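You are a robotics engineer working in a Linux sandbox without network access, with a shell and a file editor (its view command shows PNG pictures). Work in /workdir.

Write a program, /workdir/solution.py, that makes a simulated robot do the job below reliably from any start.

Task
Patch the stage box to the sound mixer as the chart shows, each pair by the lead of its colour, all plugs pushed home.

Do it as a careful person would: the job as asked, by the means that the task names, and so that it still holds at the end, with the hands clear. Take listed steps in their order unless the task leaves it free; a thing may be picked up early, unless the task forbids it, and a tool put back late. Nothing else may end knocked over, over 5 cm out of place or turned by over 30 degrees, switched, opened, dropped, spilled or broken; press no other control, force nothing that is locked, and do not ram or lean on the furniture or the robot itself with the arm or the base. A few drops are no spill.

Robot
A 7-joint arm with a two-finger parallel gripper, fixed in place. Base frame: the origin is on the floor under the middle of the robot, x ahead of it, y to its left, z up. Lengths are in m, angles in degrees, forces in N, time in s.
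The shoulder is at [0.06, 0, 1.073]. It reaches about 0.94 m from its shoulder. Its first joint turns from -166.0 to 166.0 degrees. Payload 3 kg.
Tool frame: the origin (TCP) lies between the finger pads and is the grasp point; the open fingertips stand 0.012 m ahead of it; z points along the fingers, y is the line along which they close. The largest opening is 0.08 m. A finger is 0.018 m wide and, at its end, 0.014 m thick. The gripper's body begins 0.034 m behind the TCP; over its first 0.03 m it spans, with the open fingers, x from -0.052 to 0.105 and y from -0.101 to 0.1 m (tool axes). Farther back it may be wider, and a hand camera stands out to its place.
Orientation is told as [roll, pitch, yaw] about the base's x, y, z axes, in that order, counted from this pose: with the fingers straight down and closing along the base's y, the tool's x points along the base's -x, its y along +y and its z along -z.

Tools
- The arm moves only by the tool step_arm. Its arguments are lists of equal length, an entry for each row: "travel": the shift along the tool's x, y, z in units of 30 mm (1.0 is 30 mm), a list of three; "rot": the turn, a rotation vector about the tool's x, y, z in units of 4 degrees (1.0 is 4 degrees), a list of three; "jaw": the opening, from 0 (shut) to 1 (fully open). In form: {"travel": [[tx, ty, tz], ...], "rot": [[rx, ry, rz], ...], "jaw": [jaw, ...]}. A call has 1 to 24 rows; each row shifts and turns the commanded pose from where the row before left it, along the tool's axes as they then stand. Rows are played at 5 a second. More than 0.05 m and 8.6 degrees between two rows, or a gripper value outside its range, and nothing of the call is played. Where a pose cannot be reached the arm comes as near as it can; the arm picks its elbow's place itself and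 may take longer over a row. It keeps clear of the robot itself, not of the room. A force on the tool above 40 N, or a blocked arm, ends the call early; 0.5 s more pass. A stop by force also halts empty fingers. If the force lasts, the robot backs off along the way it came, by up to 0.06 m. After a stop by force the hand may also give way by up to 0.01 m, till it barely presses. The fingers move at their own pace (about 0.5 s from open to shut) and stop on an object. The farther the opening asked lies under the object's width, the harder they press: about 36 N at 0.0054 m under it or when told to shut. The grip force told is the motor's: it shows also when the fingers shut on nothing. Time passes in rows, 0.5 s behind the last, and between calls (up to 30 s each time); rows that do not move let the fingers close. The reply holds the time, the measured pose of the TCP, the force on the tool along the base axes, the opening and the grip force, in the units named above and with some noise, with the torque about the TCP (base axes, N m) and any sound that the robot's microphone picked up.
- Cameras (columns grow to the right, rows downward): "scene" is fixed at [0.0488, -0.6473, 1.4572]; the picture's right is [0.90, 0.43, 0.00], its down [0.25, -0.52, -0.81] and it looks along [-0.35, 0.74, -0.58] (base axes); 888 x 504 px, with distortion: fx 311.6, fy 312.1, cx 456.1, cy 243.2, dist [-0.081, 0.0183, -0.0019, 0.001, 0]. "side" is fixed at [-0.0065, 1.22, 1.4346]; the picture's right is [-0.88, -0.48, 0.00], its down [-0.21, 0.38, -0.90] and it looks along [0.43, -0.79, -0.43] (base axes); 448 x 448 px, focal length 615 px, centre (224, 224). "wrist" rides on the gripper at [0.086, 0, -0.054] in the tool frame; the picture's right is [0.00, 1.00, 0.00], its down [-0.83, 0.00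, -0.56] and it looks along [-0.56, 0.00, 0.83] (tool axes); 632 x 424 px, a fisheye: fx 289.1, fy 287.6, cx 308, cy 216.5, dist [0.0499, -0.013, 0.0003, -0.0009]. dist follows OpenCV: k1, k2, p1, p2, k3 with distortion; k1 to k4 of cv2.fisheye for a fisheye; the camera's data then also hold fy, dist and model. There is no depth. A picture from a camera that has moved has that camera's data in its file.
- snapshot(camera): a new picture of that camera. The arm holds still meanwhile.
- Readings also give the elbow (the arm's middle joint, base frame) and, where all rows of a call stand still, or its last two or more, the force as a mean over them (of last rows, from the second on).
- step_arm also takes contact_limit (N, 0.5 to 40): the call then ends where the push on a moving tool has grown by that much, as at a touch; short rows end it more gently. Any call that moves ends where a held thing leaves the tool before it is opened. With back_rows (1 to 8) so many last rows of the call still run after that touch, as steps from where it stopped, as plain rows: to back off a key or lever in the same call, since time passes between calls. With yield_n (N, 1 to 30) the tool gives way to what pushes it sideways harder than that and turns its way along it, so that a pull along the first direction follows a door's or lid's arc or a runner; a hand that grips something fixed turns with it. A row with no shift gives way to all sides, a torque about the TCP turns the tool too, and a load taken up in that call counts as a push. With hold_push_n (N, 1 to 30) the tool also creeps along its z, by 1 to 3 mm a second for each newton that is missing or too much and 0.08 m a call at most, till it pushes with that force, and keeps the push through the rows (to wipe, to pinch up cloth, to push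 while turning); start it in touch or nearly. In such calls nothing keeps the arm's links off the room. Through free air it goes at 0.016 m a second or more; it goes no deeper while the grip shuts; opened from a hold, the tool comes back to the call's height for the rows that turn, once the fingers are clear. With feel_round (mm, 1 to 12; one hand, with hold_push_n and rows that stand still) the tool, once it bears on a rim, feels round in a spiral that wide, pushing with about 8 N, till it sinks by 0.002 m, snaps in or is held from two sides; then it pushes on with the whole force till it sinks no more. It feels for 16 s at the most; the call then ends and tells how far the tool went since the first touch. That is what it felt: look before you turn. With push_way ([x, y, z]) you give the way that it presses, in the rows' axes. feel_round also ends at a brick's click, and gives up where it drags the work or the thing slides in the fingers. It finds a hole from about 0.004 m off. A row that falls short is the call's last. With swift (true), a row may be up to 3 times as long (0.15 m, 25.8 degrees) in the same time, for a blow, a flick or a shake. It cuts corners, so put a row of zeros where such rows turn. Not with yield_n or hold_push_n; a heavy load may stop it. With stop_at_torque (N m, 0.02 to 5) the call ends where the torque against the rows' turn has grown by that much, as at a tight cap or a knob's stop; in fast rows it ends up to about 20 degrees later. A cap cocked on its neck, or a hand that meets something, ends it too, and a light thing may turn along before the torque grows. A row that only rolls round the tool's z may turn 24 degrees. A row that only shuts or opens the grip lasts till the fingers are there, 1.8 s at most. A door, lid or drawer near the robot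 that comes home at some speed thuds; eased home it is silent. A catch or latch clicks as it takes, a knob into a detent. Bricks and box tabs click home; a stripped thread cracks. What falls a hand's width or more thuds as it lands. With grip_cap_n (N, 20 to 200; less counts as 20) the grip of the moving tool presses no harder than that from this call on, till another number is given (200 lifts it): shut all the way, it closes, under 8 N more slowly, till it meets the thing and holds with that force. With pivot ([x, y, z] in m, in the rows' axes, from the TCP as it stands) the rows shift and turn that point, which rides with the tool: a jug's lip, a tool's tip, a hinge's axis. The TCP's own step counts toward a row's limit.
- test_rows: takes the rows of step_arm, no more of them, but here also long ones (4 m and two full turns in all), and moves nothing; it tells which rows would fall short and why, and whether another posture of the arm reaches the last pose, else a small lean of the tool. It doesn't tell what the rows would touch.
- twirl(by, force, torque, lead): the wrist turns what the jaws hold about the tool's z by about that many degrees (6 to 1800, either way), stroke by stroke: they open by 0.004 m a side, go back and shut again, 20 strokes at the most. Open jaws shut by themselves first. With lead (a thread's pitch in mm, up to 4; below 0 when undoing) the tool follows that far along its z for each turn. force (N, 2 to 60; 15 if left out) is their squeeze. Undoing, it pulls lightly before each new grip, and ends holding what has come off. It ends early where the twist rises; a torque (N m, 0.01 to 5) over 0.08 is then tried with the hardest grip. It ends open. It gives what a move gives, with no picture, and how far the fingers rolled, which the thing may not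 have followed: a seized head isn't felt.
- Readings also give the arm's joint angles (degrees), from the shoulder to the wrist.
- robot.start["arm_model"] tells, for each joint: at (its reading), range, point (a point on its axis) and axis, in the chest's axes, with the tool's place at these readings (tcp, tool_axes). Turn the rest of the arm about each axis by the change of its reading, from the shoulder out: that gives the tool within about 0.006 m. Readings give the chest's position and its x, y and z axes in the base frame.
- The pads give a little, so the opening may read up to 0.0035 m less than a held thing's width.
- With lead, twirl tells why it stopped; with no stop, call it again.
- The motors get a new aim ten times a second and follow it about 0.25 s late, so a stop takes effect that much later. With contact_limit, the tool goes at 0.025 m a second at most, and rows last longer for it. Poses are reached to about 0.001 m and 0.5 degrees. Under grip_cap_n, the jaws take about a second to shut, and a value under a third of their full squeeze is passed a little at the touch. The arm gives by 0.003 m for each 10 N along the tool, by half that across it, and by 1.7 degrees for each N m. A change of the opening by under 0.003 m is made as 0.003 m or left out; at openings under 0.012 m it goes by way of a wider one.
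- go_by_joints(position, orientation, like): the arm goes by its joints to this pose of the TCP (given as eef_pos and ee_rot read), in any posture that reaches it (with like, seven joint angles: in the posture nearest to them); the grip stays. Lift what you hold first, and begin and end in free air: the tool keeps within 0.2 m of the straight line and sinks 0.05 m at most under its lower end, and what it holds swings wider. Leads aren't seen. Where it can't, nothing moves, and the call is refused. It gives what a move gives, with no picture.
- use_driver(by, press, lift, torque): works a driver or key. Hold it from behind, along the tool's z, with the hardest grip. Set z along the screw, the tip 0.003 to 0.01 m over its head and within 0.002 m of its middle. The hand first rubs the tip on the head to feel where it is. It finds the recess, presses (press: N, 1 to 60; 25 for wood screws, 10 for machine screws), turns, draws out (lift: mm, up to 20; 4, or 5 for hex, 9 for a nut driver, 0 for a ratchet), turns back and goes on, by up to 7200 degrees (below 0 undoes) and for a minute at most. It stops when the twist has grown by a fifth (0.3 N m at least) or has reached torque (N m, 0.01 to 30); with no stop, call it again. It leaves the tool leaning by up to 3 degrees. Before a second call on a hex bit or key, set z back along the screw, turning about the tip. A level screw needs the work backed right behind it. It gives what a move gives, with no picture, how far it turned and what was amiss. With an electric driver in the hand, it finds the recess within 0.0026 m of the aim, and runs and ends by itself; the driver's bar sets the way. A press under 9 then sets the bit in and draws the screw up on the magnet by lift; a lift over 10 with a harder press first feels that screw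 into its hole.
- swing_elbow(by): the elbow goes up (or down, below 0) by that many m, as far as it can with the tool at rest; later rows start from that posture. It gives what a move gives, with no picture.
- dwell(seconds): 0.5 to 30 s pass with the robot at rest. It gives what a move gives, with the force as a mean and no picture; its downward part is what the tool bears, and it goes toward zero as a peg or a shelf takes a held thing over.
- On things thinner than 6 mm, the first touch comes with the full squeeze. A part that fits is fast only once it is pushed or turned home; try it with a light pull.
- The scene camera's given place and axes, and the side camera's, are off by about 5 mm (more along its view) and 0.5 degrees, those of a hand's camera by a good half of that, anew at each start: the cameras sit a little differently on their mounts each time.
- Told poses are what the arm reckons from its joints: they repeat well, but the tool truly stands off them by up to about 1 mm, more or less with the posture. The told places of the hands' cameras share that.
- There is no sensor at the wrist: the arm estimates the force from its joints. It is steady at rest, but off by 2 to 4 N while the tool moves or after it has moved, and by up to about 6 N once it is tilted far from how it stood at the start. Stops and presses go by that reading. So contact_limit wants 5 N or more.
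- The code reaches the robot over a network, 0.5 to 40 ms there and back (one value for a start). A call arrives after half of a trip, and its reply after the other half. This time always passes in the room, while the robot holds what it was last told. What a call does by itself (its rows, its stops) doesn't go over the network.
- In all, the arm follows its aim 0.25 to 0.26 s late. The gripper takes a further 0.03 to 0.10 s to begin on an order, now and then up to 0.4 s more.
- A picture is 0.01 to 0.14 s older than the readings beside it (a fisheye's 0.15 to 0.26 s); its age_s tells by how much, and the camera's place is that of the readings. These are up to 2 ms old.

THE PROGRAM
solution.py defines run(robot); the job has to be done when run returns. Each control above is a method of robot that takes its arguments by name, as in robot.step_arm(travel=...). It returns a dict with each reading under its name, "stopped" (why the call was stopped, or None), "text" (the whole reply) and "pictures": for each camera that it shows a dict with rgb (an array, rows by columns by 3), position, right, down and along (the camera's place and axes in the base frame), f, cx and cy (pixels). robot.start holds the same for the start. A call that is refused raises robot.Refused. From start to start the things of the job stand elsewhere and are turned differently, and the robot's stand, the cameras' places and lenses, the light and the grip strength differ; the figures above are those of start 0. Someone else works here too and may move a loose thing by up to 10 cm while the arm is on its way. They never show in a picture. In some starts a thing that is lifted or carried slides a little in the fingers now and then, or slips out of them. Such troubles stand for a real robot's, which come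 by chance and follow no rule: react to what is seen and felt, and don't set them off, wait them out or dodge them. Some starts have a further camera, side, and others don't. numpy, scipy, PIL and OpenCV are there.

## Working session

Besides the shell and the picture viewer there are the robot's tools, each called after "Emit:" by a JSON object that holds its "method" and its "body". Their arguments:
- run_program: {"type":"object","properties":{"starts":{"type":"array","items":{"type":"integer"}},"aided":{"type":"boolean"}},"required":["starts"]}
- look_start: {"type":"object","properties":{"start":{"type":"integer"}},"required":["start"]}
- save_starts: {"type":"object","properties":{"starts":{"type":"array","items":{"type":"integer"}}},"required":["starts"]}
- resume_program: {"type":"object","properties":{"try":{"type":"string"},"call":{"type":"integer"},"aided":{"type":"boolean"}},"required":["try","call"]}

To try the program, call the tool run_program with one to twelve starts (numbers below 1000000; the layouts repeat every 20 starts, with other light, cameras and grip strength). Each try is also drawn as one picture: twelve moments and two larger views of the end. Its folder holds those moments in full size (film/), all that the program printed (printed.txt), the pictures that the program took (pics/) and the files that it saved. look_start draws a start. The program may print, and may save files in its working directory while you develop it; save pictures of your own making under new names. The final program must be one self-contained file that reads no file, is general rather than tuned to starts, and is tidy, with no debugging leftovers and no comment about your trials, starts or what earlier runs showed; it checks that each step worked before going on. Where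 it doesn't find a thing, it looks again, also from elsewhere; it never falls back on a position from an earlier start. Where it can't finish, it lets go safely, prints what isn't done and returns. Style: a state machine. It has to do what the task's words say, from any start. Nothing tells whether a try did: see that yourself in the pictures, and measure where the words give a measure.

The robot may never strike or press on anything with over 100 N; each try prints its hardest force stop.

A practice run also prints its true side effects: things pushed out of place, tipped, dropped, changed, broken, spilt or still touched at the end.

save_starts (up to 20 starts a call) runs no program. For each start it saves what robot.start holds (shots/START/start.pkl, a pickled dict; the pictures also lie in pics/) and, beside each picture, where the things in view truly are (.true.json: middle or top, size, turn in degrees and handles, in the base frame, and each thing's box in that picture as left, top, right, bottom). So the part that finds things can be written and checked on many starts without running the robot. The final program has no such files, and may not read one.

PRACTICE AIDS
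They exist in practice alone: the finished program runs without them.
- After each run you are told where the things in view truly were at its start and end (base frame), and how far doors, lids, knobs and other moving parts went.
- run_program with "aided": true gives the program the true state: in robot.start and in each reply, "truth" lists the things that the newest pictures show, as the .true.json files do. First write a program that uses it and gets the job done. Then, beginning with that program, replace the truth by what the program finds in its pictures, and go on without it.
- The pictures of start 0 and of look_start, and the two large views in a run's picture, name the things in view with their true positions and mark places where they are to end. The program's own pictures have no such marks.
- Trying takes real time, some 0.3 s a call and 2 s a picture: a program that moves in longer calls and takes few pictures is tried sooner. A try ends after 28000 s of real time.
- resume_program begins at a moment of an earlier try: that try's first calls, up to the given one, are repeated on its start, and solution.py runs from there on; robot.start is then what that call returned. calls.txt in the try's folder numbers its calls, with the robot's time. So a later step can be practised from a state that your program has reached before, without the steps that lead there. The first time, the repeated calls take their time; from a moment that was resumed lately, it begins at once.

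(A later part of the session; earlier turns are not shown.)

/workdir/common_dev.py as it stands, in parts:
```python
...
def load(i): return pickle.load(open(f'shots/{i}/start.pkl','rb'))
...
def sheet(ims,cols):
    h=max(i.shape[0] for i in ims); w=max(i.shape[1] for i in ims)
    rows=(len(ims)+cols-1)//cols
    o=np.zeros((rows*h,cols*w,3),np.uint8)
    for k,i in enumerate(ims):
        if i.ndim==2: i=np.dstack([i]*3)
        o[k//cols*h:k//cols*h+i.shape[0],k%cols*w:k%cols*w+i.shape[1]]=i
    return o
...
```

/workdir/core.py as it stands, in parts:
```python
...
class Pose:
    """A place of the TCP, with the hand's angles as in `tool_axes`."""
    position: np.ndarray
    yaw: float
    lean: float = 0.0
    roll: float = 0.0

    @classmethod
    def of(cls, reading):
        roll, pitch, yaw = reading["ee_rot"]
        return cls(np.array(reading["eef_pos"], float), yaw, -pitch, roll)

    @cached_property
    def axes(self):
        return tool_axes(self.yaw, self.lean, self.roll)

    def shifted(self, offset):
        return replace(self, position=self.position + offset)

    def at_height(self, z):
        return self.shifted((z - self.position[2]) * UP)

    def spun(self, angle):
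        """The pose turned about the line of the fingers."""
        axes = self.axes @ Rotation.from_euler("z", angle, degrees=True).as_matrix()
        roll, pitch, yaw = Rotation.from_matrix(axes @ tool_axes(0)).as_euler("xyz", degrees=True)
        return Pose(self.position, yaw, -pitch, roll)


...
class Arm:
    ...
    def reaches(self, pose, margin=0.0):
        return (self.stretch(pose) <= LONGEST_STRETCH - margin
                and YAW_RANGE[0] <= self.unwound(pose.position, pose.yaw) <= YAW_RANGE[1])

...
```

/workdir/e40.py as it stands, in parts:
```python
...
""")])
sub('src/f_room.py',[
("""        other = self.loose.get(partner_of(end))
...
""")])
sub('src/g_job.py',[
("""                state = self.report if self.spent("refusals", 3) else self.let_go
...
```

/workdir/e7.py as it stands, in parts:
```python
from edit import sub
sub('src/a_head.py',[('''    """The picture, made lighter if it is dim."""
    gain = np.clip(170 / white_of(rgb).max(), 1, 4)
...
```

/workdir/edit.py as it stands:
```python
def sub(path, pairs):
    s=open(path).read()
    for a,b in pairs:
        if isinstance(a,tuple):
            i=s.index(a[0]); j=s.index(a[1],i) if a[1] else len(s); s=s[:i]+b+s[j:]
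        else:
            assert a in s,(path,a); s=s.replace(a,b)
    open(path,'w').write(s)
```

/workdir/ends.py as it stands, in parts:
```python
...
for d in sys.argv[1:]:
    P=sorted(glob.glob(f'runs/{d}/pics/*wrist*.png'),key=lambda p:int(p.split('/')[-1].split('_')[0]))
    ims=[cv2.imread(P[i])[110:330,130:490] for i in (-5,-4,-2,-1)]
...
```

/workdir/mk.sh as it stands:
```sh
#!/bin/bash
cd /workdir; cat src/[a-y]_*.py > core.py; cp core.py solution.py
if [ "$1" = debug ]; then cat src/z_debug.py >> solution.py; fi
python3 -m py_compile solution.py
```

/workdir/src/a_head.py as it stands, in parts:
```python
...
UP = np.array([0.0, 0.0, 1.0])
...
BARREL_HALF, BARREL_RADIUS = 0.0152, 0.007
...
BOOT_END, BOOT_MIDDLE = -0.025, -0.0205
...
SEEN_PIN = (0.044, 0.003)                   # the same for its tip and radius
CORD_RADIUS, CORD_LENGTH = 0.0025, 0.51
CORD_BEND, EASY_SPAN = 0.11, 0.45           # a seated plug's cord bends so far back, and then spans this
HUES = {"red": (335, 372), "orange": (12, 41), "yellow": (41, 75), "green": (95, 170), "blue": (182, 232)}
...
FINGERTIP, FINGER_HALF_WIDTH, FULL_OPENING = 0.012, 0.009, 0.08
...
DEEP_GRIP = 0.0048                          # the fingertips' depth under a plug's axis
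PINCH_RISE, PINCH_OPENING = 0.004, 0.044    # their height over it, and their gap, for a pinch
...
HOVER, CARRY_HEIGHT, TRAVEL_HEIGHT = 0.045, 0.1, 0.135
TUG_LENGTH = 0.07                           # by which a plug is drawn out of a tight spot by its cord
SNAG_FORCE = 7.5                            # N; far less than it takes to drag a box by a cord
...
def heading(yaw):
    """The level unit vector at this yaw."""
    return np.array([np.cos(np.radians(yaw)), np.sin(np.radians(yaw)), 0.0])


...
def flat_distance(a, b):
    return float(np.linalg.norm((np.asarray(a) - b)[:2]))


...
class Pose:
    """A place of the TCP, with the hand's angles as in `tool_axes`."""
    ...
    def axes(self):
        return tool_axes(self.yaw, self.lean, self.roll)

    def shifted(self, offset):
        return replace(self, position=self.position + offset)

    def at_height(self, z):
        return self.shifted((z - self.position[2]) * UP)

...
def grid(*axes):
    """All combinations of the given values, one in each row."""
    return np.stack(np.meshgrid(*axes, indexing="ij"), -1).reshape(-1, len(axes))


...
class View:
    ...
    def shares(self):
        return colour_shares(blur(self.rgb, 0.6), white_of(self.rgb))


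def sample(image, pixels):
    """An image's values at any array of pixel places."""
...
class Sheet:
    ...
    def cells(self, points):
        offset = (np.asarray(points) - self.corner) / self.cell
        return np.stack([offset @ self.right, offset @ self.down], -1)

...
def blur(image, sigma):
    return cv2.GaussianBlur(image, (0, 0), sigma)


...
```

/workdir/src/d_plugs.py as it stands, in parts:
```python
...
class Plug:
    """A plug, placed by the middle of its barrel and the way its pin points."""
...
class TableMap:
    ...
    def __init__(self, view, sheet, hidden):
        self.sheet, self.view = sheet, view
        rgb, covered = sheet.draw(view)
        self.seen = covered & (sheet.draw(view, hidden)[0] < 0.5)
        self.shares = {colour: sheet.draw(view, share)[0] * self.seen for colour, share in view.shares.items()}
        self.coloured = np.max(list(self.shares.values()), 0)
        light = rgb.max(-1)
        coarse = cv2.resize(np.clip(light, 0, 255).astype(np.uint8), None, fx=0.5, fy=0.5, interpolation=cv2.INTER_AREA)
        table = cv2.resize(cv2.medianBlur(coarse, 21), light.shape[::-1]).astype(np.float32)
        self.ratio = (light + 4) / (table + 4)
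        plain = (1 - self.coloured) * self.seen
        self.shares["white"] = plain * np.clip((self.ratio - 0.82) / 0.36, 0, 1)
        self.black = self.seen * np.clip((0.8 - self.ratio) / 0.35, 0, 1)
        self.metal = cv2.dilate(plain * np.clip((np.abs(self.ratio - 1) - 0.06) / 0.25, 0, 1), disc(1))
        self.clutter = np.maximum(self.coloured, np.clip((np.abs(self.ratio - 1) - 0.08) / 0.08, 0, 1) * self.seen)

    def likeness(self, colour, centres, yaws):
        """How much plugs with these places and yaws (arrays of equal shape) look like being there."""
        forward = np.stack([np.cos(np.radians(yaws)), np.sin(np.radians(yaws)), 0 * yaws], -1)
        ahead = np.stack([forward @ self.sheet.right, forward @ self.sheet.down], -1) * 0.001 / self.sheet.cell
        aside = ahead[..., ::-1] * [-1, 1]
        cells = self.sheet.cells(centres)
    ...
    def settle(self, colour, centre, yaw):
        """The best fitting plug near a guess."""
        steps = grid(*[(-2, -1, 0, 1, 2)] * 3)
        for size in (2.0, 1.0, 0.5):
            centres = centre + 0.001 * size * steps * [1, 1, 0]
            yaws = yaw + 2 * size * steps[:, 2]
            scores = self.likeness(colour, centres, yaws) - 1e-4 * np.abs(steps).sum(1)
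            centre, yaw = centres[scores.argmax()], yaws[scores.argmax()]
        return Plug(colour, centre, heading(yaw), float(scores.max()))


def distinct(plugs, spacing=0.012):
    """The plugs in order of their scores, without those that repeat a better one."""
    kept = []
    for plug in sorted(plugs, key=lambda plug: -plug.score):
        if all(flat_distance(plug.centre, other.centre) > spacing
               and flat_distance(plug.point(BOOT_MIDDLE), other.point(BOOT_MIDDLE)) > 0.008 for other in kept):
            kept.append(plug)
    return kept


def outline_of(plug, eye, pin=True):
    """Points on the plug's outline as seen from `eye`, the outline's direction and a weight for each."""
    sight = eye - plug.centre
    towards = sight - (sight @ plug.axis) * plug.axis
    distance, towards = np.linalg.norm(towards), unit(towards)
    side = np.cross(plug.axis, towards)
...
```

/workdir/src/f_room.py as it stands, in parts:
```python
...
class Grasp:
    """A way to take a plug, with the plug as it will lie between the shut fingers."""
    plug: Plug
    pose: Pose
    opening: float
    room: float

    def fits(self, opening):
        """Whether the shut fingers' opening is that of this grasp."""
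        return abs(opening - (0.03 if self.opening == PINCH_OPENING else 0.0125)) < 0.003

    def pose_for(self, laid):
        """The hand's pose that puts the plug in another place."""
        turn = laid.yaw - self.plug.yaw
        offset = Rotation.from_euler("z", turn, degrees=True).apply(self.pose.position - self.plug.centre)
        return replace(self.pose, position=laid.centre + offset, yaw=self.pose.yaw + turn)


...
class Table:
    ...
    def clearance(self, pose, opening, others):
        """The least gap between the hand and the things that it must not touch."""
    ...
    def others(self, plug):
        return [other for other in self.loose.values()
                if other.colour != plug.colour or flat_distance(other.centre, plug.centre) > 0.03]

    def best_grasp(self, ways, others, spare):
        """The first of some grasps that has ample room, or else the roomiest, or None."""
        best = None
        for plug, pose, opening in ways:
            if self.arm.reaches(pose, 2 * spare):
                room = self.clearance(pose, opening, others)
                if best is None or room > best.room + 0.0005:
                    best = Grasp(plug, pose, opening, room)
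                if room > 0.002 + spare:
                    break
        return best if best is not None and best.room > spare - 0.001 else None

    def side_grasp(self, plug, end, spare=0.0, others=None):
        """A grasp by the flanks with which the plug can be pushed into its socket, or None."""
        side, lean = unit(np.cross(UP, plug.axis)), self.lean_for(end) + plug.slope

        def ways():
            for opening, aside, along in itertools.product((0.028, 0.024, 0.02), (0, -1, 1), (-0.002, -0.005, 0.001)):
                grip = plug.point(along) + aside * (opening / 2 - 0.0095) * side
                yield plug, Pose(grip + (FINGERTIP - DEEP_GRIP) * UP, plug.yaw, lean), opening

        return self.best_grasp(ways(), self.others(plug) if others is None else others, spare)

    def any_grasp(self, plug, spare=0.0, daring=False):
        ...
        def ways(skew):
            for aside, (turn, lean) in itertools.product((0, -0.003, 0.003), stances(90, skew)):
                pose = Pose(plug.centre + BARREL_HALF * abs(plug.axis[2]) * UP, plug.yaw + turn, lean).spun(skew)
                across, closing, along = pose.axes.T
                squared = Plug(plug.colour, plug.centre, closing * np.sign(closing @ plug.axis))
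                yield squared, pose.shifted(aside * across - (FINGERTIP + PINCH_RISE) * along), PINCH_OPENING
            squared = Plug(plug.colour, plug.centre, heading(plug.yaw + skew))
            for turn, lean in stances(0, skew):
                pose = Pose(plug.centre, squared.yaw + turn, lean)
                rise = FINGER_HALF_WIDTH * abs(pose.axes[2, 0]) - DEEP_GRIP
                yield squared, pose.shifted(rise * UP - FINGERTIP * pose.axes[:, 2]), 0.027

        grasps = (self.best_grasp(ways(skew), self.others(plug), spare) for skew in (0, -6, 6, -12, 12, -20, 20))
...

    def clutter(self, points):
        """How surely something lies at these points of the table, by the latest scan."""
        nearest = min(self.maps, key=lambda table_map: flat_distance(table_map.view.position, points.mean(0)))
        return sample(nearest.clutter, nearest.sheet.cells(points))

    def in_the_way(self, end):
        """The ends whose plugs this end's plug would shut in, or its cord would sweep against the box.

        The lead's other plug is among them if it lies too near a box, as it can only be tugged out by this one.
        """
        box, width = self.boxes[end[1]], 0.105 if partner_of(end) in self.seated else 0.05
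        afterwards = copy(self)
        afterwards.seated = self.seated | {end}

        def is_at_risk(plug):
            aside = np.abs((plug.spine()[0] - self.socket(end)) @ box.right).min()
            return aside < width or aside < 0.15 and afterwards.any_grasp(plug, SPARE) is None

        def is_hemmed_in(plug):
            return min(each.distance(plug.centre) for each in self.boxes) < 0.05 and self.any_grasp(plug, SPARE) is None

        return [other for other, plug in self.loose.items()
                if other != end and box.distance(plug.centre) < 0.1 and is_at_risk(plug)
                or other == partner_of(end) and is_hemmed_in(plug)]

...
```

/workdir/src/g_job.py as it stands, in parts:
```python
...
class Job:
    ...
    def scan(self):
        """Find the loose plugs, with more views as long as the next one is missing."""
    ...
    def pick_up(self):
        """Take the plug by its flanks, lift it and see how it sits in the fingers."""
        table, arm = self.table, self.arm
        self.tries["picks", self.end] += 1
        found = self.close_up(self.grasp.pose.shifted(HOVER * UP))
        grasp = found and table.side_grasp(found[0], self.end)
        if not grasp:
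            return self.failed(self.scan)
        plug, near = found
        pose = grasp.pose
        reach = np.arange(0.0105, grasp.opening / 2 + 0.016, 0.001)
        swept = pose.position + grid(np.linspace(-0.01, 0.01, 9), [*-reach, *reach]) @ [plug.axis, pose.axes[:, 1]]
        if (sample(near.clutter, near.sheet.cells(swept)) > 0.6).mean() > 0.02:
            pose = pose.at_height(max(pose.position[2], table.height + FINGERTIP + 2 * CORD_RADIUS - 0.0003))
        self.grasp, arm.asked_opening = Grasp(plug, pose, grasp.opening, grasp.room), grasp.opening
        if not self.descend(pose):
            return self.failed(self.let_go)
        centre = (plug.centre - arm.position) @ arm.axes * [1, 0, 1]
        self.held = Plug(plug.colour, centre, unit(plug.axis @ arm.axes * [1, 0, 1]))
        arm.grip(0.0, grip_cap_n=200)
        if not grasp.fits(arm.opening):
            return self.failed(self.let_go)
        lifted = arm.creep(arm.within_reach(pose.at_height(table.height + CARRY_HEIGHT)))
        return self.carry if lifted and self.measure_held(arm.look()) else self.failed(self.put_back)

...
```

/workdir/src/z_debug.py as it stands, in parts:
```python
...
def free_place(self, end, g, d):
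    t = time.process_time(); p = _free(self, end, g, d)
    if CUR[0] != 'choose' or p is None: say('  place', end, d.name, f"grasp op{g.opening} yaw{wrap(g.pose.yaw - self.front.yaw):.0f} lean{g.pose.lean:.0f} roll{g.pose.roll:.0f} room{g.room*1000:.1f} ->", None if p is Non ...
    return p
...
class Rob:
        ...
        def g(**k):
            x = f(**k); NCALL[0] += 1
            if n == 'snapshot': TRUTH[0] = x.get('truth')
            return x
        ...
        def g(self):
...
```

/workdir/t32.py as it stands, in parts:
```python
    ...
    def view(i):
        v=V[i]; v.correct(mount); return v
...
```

Emit:
{"method": "run_program", "body": {"starts": [1014,1015,1027,1018], "aided": true}}

```text
start 1014: the program ran to its end; ended at 1026 s after 715 calls; force stops 0; side effects: none; picture: runs/038_start1014/film.png
truly, at the start (base frame, m): red lead middle [0.321, 0.435, 0.744]; red plug middle [0.112, 0.63, 0.747], turned -140.0 degrees; red plug middle [0.573, 0.303, 0.747], turned -11.0 degrees; yellow lead middle [0.265, 0.326, 0.743]; yellow plug middle [0.062, 0.533, 0.747], turned -137.0 degrees; yellow plug middle [0.47, 0.121, 0.747], turned 47.0 degrees; green lead middle [0.376, 0.466, 0.743]; green plug middle [0.168, 0.668, 0.747], turned -134.0 degrees; green plug middle [0.586, 0.266, 0.747], turned 48.0 degrees; blue lead middle [0.401, 0.315, 0.743]; blue plug middle [0.197, 0.52, 0.747], turned 49.0 degrees; blue plug middle [0.615, 0.118, 0.747], turned -136.0 degrees; white lead middle [0.423, 0.356, 0.743]; white plug middle [0.207, 0.549, 0.747], turned 52.0 degrees; white plug middle [0.638, 0.161, 0.747], turned -139.0 degrees; orange lead middle [0.311, 0.356, 0.743]
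truly, at the end (base frame, m): red lead middle [0.272, 0.44, 0.756]; red plug middle [0.247, 0.646, 0.78], turned -41.0 degrees; red plug middle [0.487, 0.415, 0.78], turned -54.0 degrees; yellow lead middle [0.268, 0.426, 0.758]; yellow plug middle [0.277, 0.619, 0.78], turned -36.0 degrees; yellow plug middle [0.459, 0.444, 0.78], turned 145.0 degrees; green lead middle [0.334, 0.396, 0.756]; green plug middle [0.307, 0.592, 0.78], turned 127.0 degrees; green plug middle [0.543, 0.358, 0.78], turned -46.0 degrees; blue lead middle [0.363, 0.351, 0.758]; blue plug middle [0.337, 0.566, 0.78], turned -31.0 degrees; blue plug middle [0.571, 0.33, 0.78], turned -47.0 degrees; white lead middle [0.403, 0.362, 0.754]; white plug middle [0.367, 0.539, 0.78], turned -38.0 degrees; white plug middle [0.515, 0.387, 0.78], turned -45.0 degrees; orange lead middle [0.398, 0.307, 0.757]
All leads are plugged in as the chart shows.
dry0 y1 dro1 mao0 o0 maw0 w0 tur0 tur0 b0 g0 y0 mar1 pur1 mag1 mar1 r1 w1 g1 b1 o1 r0 | pics 120 calls 715 cpu 53 track min 0.89 margin 0.40

start 1015: the program ran to its end; ended at 991 s after 706 calls; force stops 0; side effects: none; picture: runs/038_start1015/film.png
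truly, at the start (base frame, m): red lead middle [0.383, 0.578, 0.744]; red plug middle [0.211, 0.811, 0.747], turned -144.0 degrees; red plug middle [0.589, 0.376, 0.747], turned 52.0 degrees; yellow lead middle [0.415, 0.315, 0.743]; yellow plug middle [0.215, 0.526, 0.747], turned -138.0 degrees; yellow plug middle [0.615, 0.105, 0.747], turned 46.0 degrees; green lead middle [0.381, 0.586, 0.743]; green plug middle [0.166, 0.78, 0.747], turned -133.0 degrees; green plug middle [0.61, 0.411, 0.747], turned 58.0 degrees; blue lead middle [0.411, 0.428, 0.743]; blue plug middle [0.198, 0.625, 0.747], turned 78.0 degrees; blue plug middle [0.594, 0.205, 0.747], turned -154.0 degrees; white lead middle [0.506, 0.387, 0.743]; white plug middle [0.321, 0.61, 0.747], turned -140.0 degrees; white plug middle [0.693, 0.167, 0.747], turned 37.0 degrees; orange lead middle [0.333, 0.435, 0.743]
truly, at the end (base frame, m): red lead middle [0.34, 0.519, 0.756]; red plug middle [0.295, 0.718, 0.78], turned 137.0 degrees; red plug middle [0.564, 0.49, 0.78], turned 128.0 degrees; yellow lead middle [0.331, 0.505, 0.759]; yellow plug middle [0.325, 0.691, 0.78], turned -35.0 degrees; yellow plug middle [0.54, 0.522, 0.78], turned -178.0 degrees; green lead middle [0.391, 0.468, 0.757]; green plug middle [0.355, 0.664, 0.78], turned 132.0 degrees; green plug middle [0.612, 0.426, 0.78], turned 128.0 degrees; blue lead middle [0.416, 0.425, 0.757]; blue plug middle [0.384, 0.637, 0.78], turned 60.0 degrees; blue plug middle [0.636, 0.394, 0.78], turned -56.0 degrees; white lead middle [0.432, 0.439, 0.758]; white plug middle [0.414, 0.611, 0.78], turned -40.0 degrees; white plug middle [0.588, 0.458, 0.78], turned -51.0 degrees; orange lead middle [0.449, 0.379, 0.757]
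All leads are plugged in as the chart shows.
dry0 tug0 y1 dro1 o0 maw0 w0 mag1 mar1 r1 b0 w1 g1 g0 y0 b1 o1 mar0 r0 | pics 116 calls 706 cpu 49 track min 0.90 margin 0.36

start 1027: the program ran to its end; ended at 948 s after 681 calls; force stops 0; side effects: none; picture: runs/038_start1027/film.png
truly, at the start (base frame, m): red lead middle [0.4, 0.561, 0.744]; red plug middle [0.243, 0.804, 0.747], turned -147.0 degrees; red plug middle [0.528, 0.304, 0.747], turned -1.0 degrees; yellow lead middle [0.385, 0.346, 0.743]; yellow plug middle [0.174, 0.545, 0.747], turned -135.0 degrees; yellow plug middle [0.597, 0.148, 0.747], turned 49.0 degrees; green lead middle [0.419, 0.518, 0.744]; green plug middle [0.2, 0.708, 0.747], turned -133.0 degrees; green plug middle [0.636, 0.326, 0.747], turned 48.0 degrees; blue lead middle [0.528, 0.376, 0.743]; blue plug middle [0.314, 0.56, 0.749], turned 125.0 degrees; blue plug middle [0.757, 0.202, 0.747], turned 54.0 degrees; white lead middle [0.481, 0.416, 0.744]; white plug middle [0.26, 0.589, 0.748], turned 75.0 degrees; white plug middle [0.682, 0.209, 0.747], turned -132.0 degrees; orange lead middle [0.352, 0.468, 0.743]
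truly, at the end (base frame, m): red lead middle [0.364, 0.517, 0.757]; red plug middle [0.342, 0.73, 0.78], turned -100.0 degrees; red plug middle [0.579, 0.467, 0.78], turned 131.0 degrees; yellow lead middle [0.354, 0.505, 0.759]; yellow plug middle [0.367, 0.7, 0.78], turned -43.0 degrees; yellow plug middle [0.554, 0.498, 0.78], turned -129.0 degrees; green lead middle [0.416, 0.463, 0.761]; green plug middle [0.393, 0.669, 0.78], turned 130.0 degrees; green plug middle [0.63, 0.405, 0.78], turned 129.0 degrees; blue lead middle [0.442, 0.422, 0.757]; blue plug middle [0.419, 0.638, 0.78], turned 19.0 degrees; blue plug middle [0.655, 0.374, 0.78], turned -53.0 degrees; white lead middle [0.411, 0.427, 0.757]; white plug middle [0.444, 0.607, 0.78], turned -50.0 degrees; white plug middle [0.604, 0.436, 0.78], turned -51.0 degrees; orange lead middle [0.469, 0.373, 0.759]
All leads are plugged in as the chart shows.
dry0 y1 dro1 o0 w0 mar1 r1 b0 mag1 w1 g1 g0 y0 mab1 b1 o1 mar0 r0 | pics 115 calls 681 cpu 49 track min 0.91 margin 0.38

start 1018: the program ran to its end; ended at 965 s after 685 calls; force stops 0; side effects: none; picture: runs/038_start1018/film.png
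truly, at the start (base frame, m): red lead middle [0.405, 0.518, 0.745]; red plug middle [0.232, 0.75, 0.747], turned 32.0 degrees; red plug middle [0.552, 0.273, 0.747], turned -141.0 degrees; yellow lead middle [0.421, 0.381, 0.743]; yellow plug middle [0.215, 0.585, 0.747], turned -139.0 degrees; yellow plug middle [0.628, 0.178, 0.747], turned 54.0 degrees; green lead middle [0.504, 0.536, 0.743]; green plug middle [0.3, 0.741, 0.747], turned -135.0 degrees; green plug middle [0.71, 0.332, 0.747], turned 46.0 degrees; blue lead middle [0.552, 0.386, 0.743]; blue plug middle [0.332, 0.575, 0.747], turned 63.0 degrees; blue plug middle [0.772, 0.198, 0.747], turned -134.0 degrees; white lead middle [0.487, 0.481, 0.743]; white plug middle [0.294, 0.698, 0.747], turned 40.0 degrees; white plug middle [0.658, 0.249, 0.747], turned -145.0 degrees; orange lead middle [0.376, 0.507, 0.743]
truly, at the end (base frame, m): red lead middle [0.392, 0.528, 0.757]; red plug middle [0.345, 0.746, 0.78], turned 138.0 degrees; red plug middle [0.596, 0.497, 0.78], turned 140.0 degrees; yellow lead middle [0.375, 0.517, 0.757]; yellow plug middle [0.374, 0.719, 0.78], turned -39.0 degrees; yellow plug middle [0.565, 0.523, 0.78], turned 159.0 degrees; green lead middle [0.464, 0.499, 0.754]; green plug middle [0.404, 0.693, 0.78], turned 136.0 degrees; green plug middle [0.657, 0.445, 0.78], turned -41.0 degrees; blue lead middle [0.478, 0.447, 0.757]; blue plug middle [0.434, 0.666, 0.78], turned -35.0 degrees; blue plug middle [0.687, 0.42, 0.78], turned -42.0 degrees; white lead middle [0.504, 0.491, 0.765]; white plug middle [0.463, 0.639, 0.78], turned -42.0 degrees; white plug middle [0.627, 0.471, 0.78], turned -40.0 degrees; orange lead middle [0.514, 0.402, 0.758]
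All leads are plugged in as the chart shows.
dry0 y1 dro1 mao0 o0 r1 maw0 w0 b0 w1 mag0 g0 mag1 g1 y0 b1 o1 r0 prr0 | pics 119 calls 685 cpu 48 track min 0.84 margin 0.29
```

```bash
cd /workdir; cat > strip.py <<'E'
# strip.py RUN first last [step] : contact sheet of wrist pictures by index
import sys,glob,cv2,numpy as np,json
d=sys.argv[1]
P=sorted(glob.glob(f'runs/{d}/pics/*wrist*.png'),key=lambda p:int(p.split('/')[-1].split('_')[0]))
if sys.argv[2]=='list':
    for i,p in enumerate(P):
        j=json.load(open(p[:-3]+'json')); print(i,np.round(j['position'],2).tolist(),end='; ')
    sys.exit()
idx=eval(sys.argv[2]); sc=float(sys.argv[3]) if len(sys.argv)>3 else 0.5
ims=[]
for i in idx:
    im=cv2.imread(P[i]); im=np.clip(im*min(3,200/np.percentile(im,90)),0,255).astype(np.uint8)
    im=cv2.resize(im,None,fx=sc,fy=sc,interpolation=cv2.INTER_AREA); cv2.putText(im,str(i),(4,16),0,0.6,(255,0,255),2); ims.append(im)
n=int(1900/ims[0].shape[1])
while len(ims)%n: ims.append(0*ims[0])
cv2.imwrite('view/a.png',np.vstack([np.hstack(ims[k:k+n]) for k in range(0,len(ims),n)]))
E
python3 strip.py 037_start1014 "range(14,86,2)"
```

```text
(no output)
```

View /workdir/view/a.png

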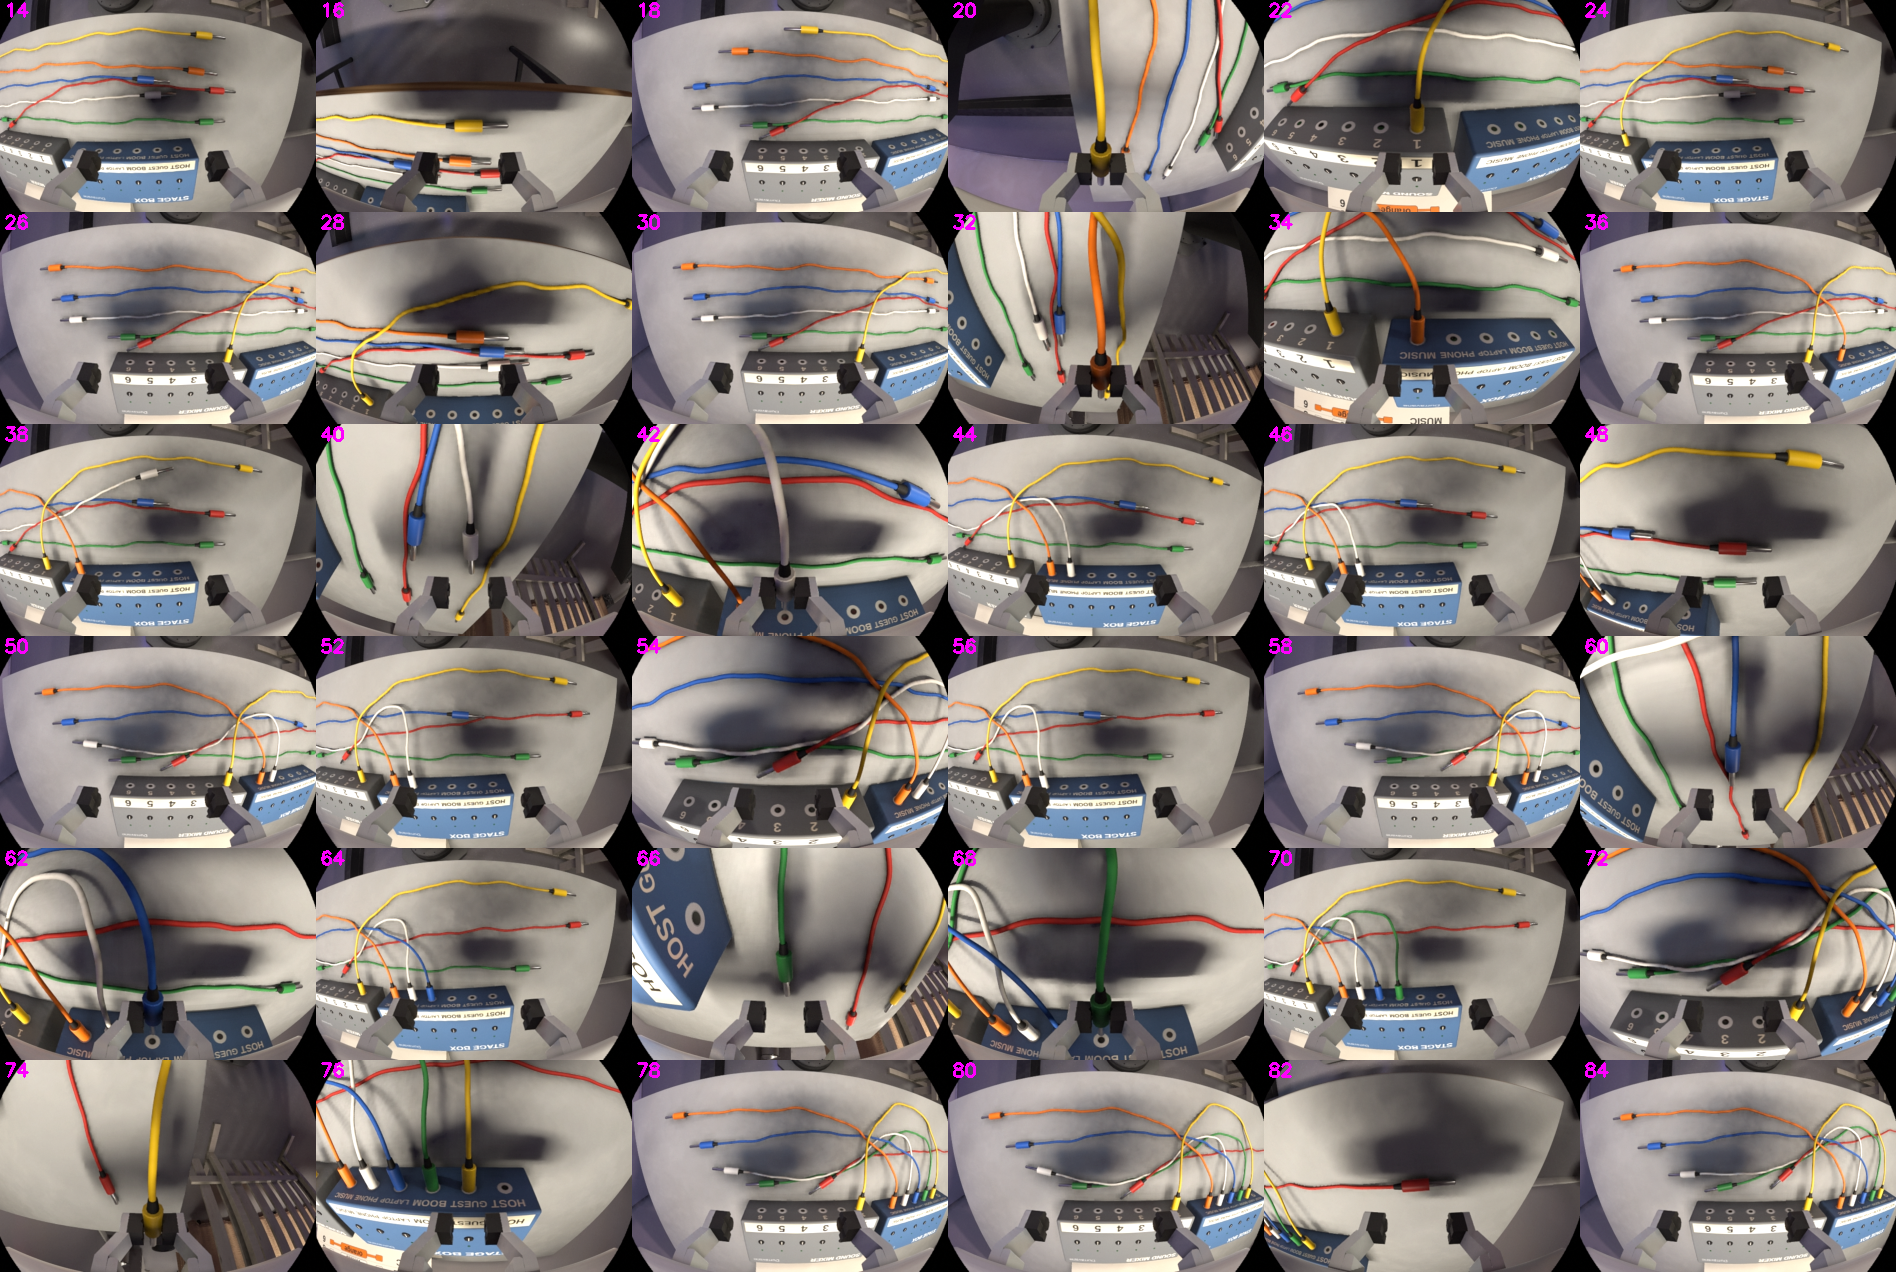

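```bash
cd /workdir; python3 strip.py 037_start1014 "range(85,133,2)"
```

```text
(no output)
```

View /workdir/view/a.png

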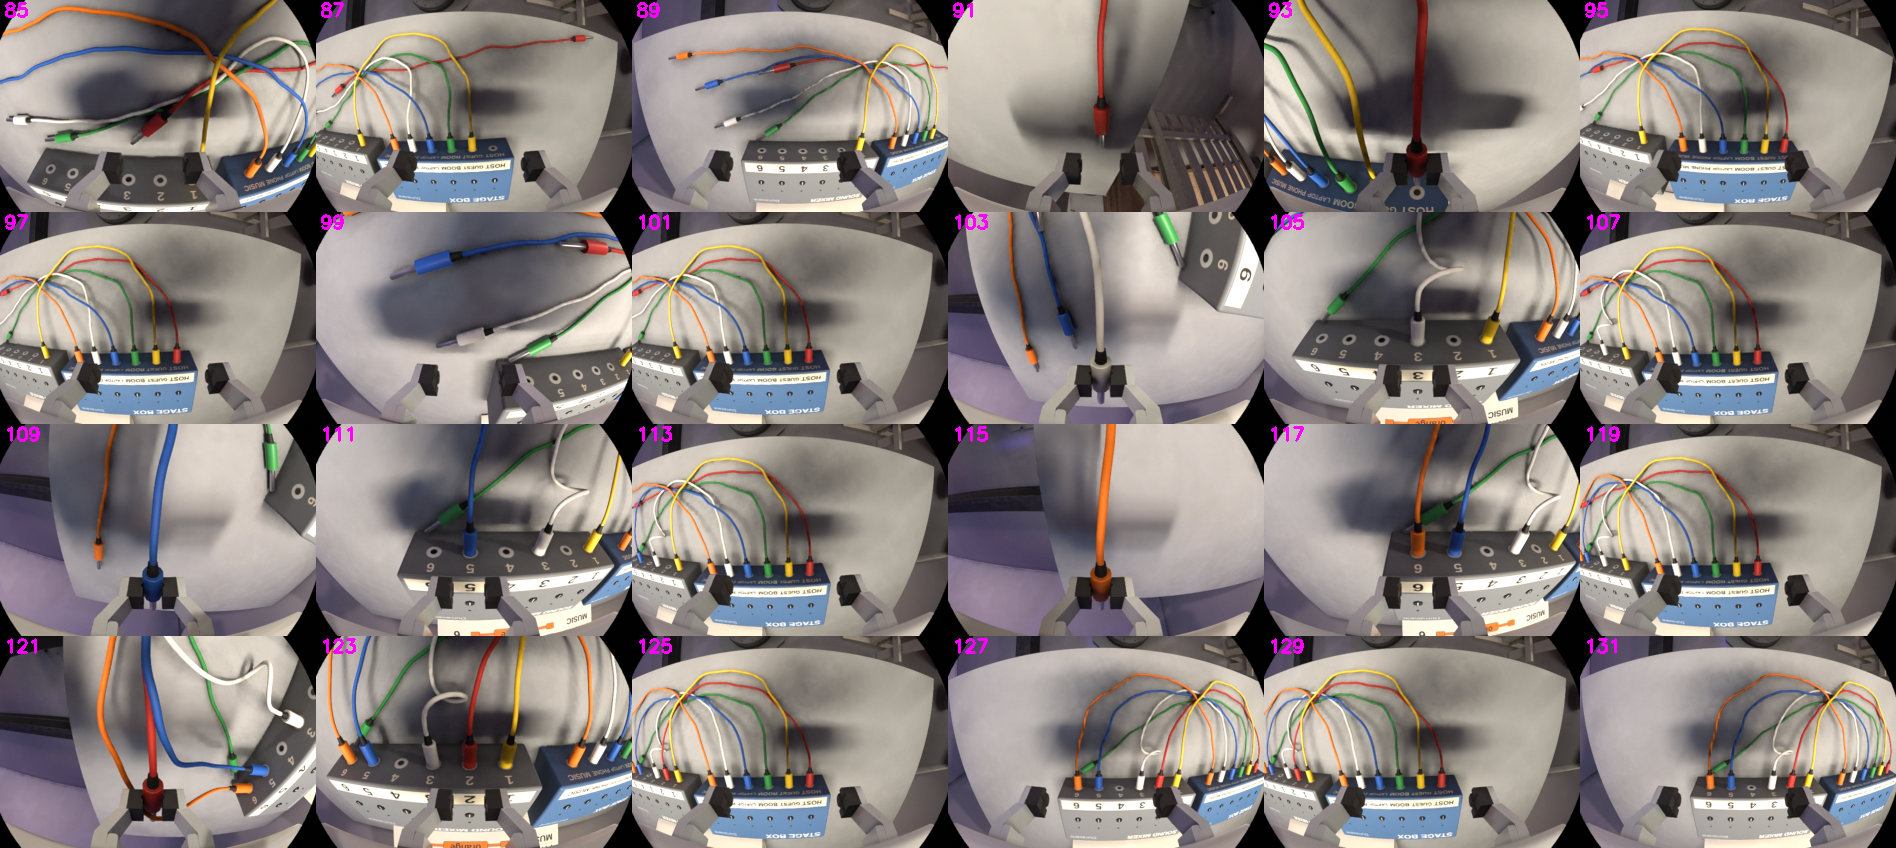

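```bash
cd /workdir; cp -r src src_bak_037; cat mkres.py; cat stress.py; grep -n "def run_views" -A14 common_dev.py; ls runs/037_start1014/pics | grep wrist.png | sed -n '15,20p;44,47p;88,92p;95,101p;125,128p' | tr '\n' ' '; grep snapshot runs/037_start1014/calls.txt | awk '{printf "%d:%s ", NR, $1}' | cut -d' ' -f15-24,42-46,86-101,122-128
```

```text
"""mkres.py RUN CALL [python expr of (name, job) to stop after]"""
import sys,zlib,base64,subprocess
subprocess.run(['./mk.sh','debug'])
from common_dev import *
import core
run,call=sys.argv[1],sys.argv[2]
d=glob.glob(f'runs/{run}*')[0]; lines=open(d+'/trace.txt').read().split('\n')
k=next(i for i,l in enumerate(lines) if l.startswith(f'scan  call{call} '))
i=[int(l.split()[1]) for l in lines[:k] if l.startswith('  pic ')][-1]
L,V=run_views(run,core.View)
t=L[i]['table']; t0=next(l['table'] for l in L[1:] if 'table' in l); s=[n for n in range(1,len(L)) if L[n]['state']=='survey_boxes']
b0=[core.Box(*b) for b in t0['boxes']]; mount=L[i]['mount']; marks=[]
for n,b in zip((s[-1],s[-4]),b0):
    v=V[n]; v.correct(mount); marks.append(core.top_marks(v,b))
f=[n for n in range(1,len(L)) if L[n]['state']=='scan'][:2]; e=core.find_edge([V[n] for n in f],core.between(b0),0.18)
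st=load(int(re.search(r'start(\d+)',d).group(1))%20); st={k:v for k,v in st.items() if k in('arm_model','chest axes','chest position')}
sh=st["chest position"]+np.array(st["chest axes"]).T@st["arm_model"]["point"][1]
S=dict(start=st,shoulder=sh,mount=mount,boxes=t['boxes'],marks=marks,sockets=t['sockets'],seated=t['seated'],edge=(e.middle,e.yaw))
open('solution.py','a').write(f"\nRESUME = {base64.b64encode(zlib.compress(pickle.dumps(S)))!r}\n"+(f"STOP_AFTER = lambda name, job: {sys.argv[3]}\n" if len(sys.argv)>3 else ''))
print(len(t['seated']),'seated')

# ---------------- stress mode (dev only) ----------------
class Rnd: name = 'RANDOM'
_choose = Job.choose; _fp = Table.free_place; ST = dict(rng=None, n=0, scans=0, place=None, hook=0)
def choose(self):
    T = self.table
    if ST['rng'] is None: ST['rng'] = np.random.default_rng(int(abs(self.arm.mount_error[0]) * 1e9) % 100000); ST['at'] = sorted(ST['rng'].integers(4, 16, 2))
    rng = ST['rng']; ST['scans'] += 1
    if ST['n'] < 3 or (ST['n'] < 5 and ST['scans'] > ST['at'][ST['n'] - 3]):
        ST['n'] += 1
        for _ in range(200):
            ends = list(T.loose)
            if not ends: break
            end = ends[rng.integers(len(ends))]; p = T.loose[end]; g = T.any_grasp(p, SPARE)
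            if g is None: continue
            c = p.centre + heading(rng.uniform(0, 360)) * rng.uniform(0.04, 0.1); c[2] = T.height + BARREL_RADIUS
            o = partner_of(end); src = T.seated_plug(o).point(-CORD_BEND) if o in T.seated else T.loose[o].centre if o in T.loose else None
            if src is None or flat_distance(c, src) > (0.45 if o in T.seated else 0.59) or T.from_edge(c) < 0.025: continue
            laid = Plug(p.colour, c, heading(yaw_of(c - src) + rng.uniform(-25, 25))); pose = g.pose_for(laid)
            if min(b.distance(laid.spine()[0]).min() for b in T.boxes) < 0.01 or abs(T.front.local(c)[0]) > 0.43: continue
            if not self.arm.reaches(pose) or T.clearance(pose, g.opening, T.others(p)) < 0.002: continue
            self.end, self.grasp, self.purpose, self.daring = end, g, Rnd, False; ST['place'] = laid
            self.tries['moves', end] -= 1; say('  STRESS', end, mm(T.front.local(p.centre)[:2]), mm(T.front.local(c)[:2]))
            return self.move_aside
    return _choose(self)
Job.choose = choose
Table.free_place = lambda self, end, g, d: g.pose_for(ST['place']) if d is Rnd else _fp(self, end, g, d)
_pulled = Arm.is_pulled
def is_pulled(self):
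    ST['hook'] += 1
    return ST['hook'] == 30 or _pulled(self)
Arm.is_pulled = is_pulled
22:def run_views(run,View):
23-    from PIL import Image
24-    d=glob.glob(f'/workdir/runs/{run}*')[0]
25-    L=pickle.load(open(d+'/log.pkl','rb')); fs=sorted((f for f in glob.glob(d+'/pics/*_wrist.png') if not f.endswith('/000_wrist.png')),key=lambda f:int(os.path.basename(f).split('_')[0]))
26-    class Lazy:
27-        def __len__(s): return len(L)
28-        def __getitem__(s,i):   # 1-based, as in trace.txt
29-            f=fs[i-1]; p=json.load(open(f[:-4]+'.json')); p['rgb']=np.array(Image.open(f).convert('RGB'))
30-            return View(p,L[i-1]['reading'],L[i-1]['mount'])
31-    return [None]+L,Lazy()
32-
33-def rebuild(run,i):
34-    """Table as it was after the scan that ended with picture i."""
35-    import core
36-    L,V=run_views(run,core.View); k=int(re.search(r'start(\d+)',glob.glob(f'/workdir/runs/{run}*')[0]).group(1))
065_wrist.png 068_wrist.png 072_wrist.png 092_wrist.png 095_wrist.png 099_wrist.png 283_wrist.png 287_wrist.png 290_wrist.png 294_wrist.png 565_wrist.png 568_wrist.png 584_wrist.png 587_wrist.png 590_wrist.png 619_wrist.png 623_wrist.png 626_wrist.png 630_wrist.png 633_wrist.png 636_wrist.png 652_wrist.png 809_wrist.png 812_wrist.png 815_wrist.png 818_wrist.png 15:57 16:60 17:75 18:78 19:81 20:86 21:89 22:107 23:111 24:114 42:226 43:245 44:249 45:252 46:256 86:510 87:513 88:516 89:531 90:534 91:537 92:542 93:545 94:565 95:569 96:572 97:576 98:579 99:582 100:597 101:600 122:728 123:746 124:750 125:753 126:756 127:759 128:762
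```

```bash
cd /workdir; cat > e41.py <<'E'
from edit import sub
sub('src/a_head.py',[
("""TUG_LENGTH = 0.07 ""","""PAD_GIVE = 0.001                            # by which the opening reads less than a held thing's width
TUG_LENGTH = 0.07 """)])
sub('src/d_plugs.py',[
("""        self.clutter = np.maximum(self.coloured, np.clip((np.abs(self.ratio - 1) - 0.08) / 0.08, 0, 1) * self.seen)
""","""        self.clutter = np.maximum(self.coloured, np.clip((np.abs(self.ratio - 1) - 0.08) / 0.08, 0, 1) * self.seen)
        self.cords = np.maximum(self.coloured, self.clutter * (self.ratio > 1))

    def read(self, image, points):
        \"\"\"The values of one of this map's images at points of the table.\"\"\"
        return sample(image, self.sheet.cells(points))
"""),
("""        return Plug(colour, centre, heading(yaw), float(scores.max()))
""","""        return Plug(colour, centre, heading(yaw), float(scores.max()))

    def follow_cord(self, plug):
        \"\"\"Points along a plug's cord, a step apart and as far as it shows, each with the way that it runs there.\"\"\"
        share, turns = self.shares[plug.colour], np.arange(-24, 25, 2)
        point, yaw = plug.point(BOOT_END), plug.yaw + 180
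        for _ in range(18):
            ways = np.array([heading(yaw + turn) for turn in turns])
            ahead = point + ways[:, None] * np.linspace(0.002, 0.02, 10)[:, None]
            aside = 0.006 * np.cross(UP, ways)[:, None]
            flanks = (self.read(share, ahead + aside) + self.read(share, ahead - aside)) / 2
            ridge = (self.read(blur(share, 1.0), ahead) - flanks).mean(1) - 0.002 * np.abs(turns)
            if ridge.max() < 0.15:
                return
            yaw += turns[ridge.argmax()]
            point = point + CORD_STEP * heading(yaw)
            yield point, yaw
""")])
sub('src/a_head.py',[("CORD_RADIUS, CORD_LENGTH = 0.0025, 0.51\n","CORD_RADIUS, CORD_LENGTH, CORD_STEP = 0.0025, 0.51, 0.008\n")])
sub('src/f_room.py',[
("""    opening: float
    room: float
""","""    opening: float    # of the fingers as they come down
    width: float      # of what they shut on
"""),
("""abs(opening - (0.03 if self.opening == PINCH_OPENING else 0.0125)) < 0.003""","""abs(opening + PAD_GIVE - self.width) < 0.003"""),
(("    def best_grasp(","    def side_grasp("),'''    def best_grasp(self, grasps, others, spare):
        """The first of some grasps that has ample room, or else the roomiest, or None."""
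        best, most_room = None, spare - 0.0015
        for grasp in grasps:
            if self.arm.reaches(grasp.pose, 2 * spare):
                room = self.clearance(grasp.pose, grasp.opening, others)
                if room > most_room + 0.0005:
                    best, most_room = grasp, room
                if room > 0.002 + spare:
                    break
        return best

'''),
("""                yield plug, Pose(grip + (FINGERTIP - DEEP_GRIP) * UP, plug.yaw, lean), opening
""","""                pose = Pose(grip + (FINGERTIP - DEEP_GRIP) * UP, plug.yaw, lean)
                yield Grasp(plug, pose, opening, 2 * BARREL_RADIUS)
"""),
("""                yield squared, pose.shifted(aside * across - (FINGERTIP + PINCH_RISE) * along), PINCH_OPENING
""","""                pose = pose.shifted(aside * across - (FINGERTIP + PINCH_RISE) * along)
                yield Grasp(squared, pose, PINCH_OPENING, 2 * BARREL_HALF)
"""),
("""                yield squared, pose.shifted(rise * UP - FINGERTIP * pose.axes[:, 2]), 0.027
""","""                yield Grasp(squared, pose.shifted(rise * UP - FINGERTIP * pose.axes[:, 2]), 0.027, 2 * BARREL_RADIUS)
"""),
(("    def clutter(self, points):","    def in_the_way("),'''    def cord_grasp(self, plug, table_map, spare=0.0):
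        """A grasp by a stretch of the plug's cord that no other cord lies beside, or None."""
        eye, trail = table_map.view.position, list(table_map.follow_cord(plug))

        def ways():
            choices = itertools.product(range(2, len(trail)), (0, -15, 15, -30, 30, -45, 45))
            for steps, skew in sorted(choices, key=lambda choice: choice[0] + abs(choice[1]) / 5):
                point, yaw = trail[steps]
                slant, closing = np.radians(abs(skew)), heading(yaw + skew + 90)
                opening = 2 * (FINGER_HALF_WIDTH * np.tan(slant) + CORD_RADIUS / np.cos(slant) + 0.006)
                swept = grid(np.linspace(-0.01, 0.01, 11), np.linspace(-1, 1, 31) * (opening / 2 + 0.013))
                swept = swept @ [heading(yaw + skew), closing]
                beside = point + swept[np.abs(swept @ heading(yaw + 90)) > 2.2 * CORD_RADIUS]
                if table_map.read(table_map.cords, beside).mean() > 0.04:
                    continue
                point = eye + (point - eye) * (self.height + CORD_RADIUS - eye[2]) / (point[2] - eye[2])
                axis = -heading(yaw + skew)
                dangling = Plug(plug.colour, point + ((steps + 1) * CORD_STEP - BOOT_END) * axis, axis)
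                for turn in (180, 0):
                    pose = Pose(point, yaw + skew + turn).at_height(self.height + FINGERTIP + 0.0005)
                    yield Grasp(dangling, pose, opening, 2 * CORD_RADIUS)

        return self.best_grasp(ways(), [plug, *self.others(plug)], spare)

    def nearest_map(self, point):
        return min(self.maps, key=lambda table_map: flat_distance(table_map.view.position, point))

    def clutter(self, points):
        """How surely something lies at these points of the table, by the latest scan."""
        nearest = self.nearest_map(points.mean(0))
        return nearest.read(nearest.clutter, points)

'''),
])
sub('src/g_job.py',[
("""        if (sample(near.clutter, near.sheet.cells(swept)) > 0.6).mean() > 0.02:""","""        if (near.read(near.clutter, swept) > 0.6).mean() > 0.02:"""),
("Grasp(plug, pose, grasp.opening, grasp.room), grasp.opening","replace(grasp, pose=pose), grasp.opening"),
])
sub('src/z_debug.py',[(" room{g.room*1000:.1f}"," w{g.width*1000:.0f}")])
E
PYTHONPATH=. python3 e41.py && ./mk.sh debug
```

```text
(no output)
```

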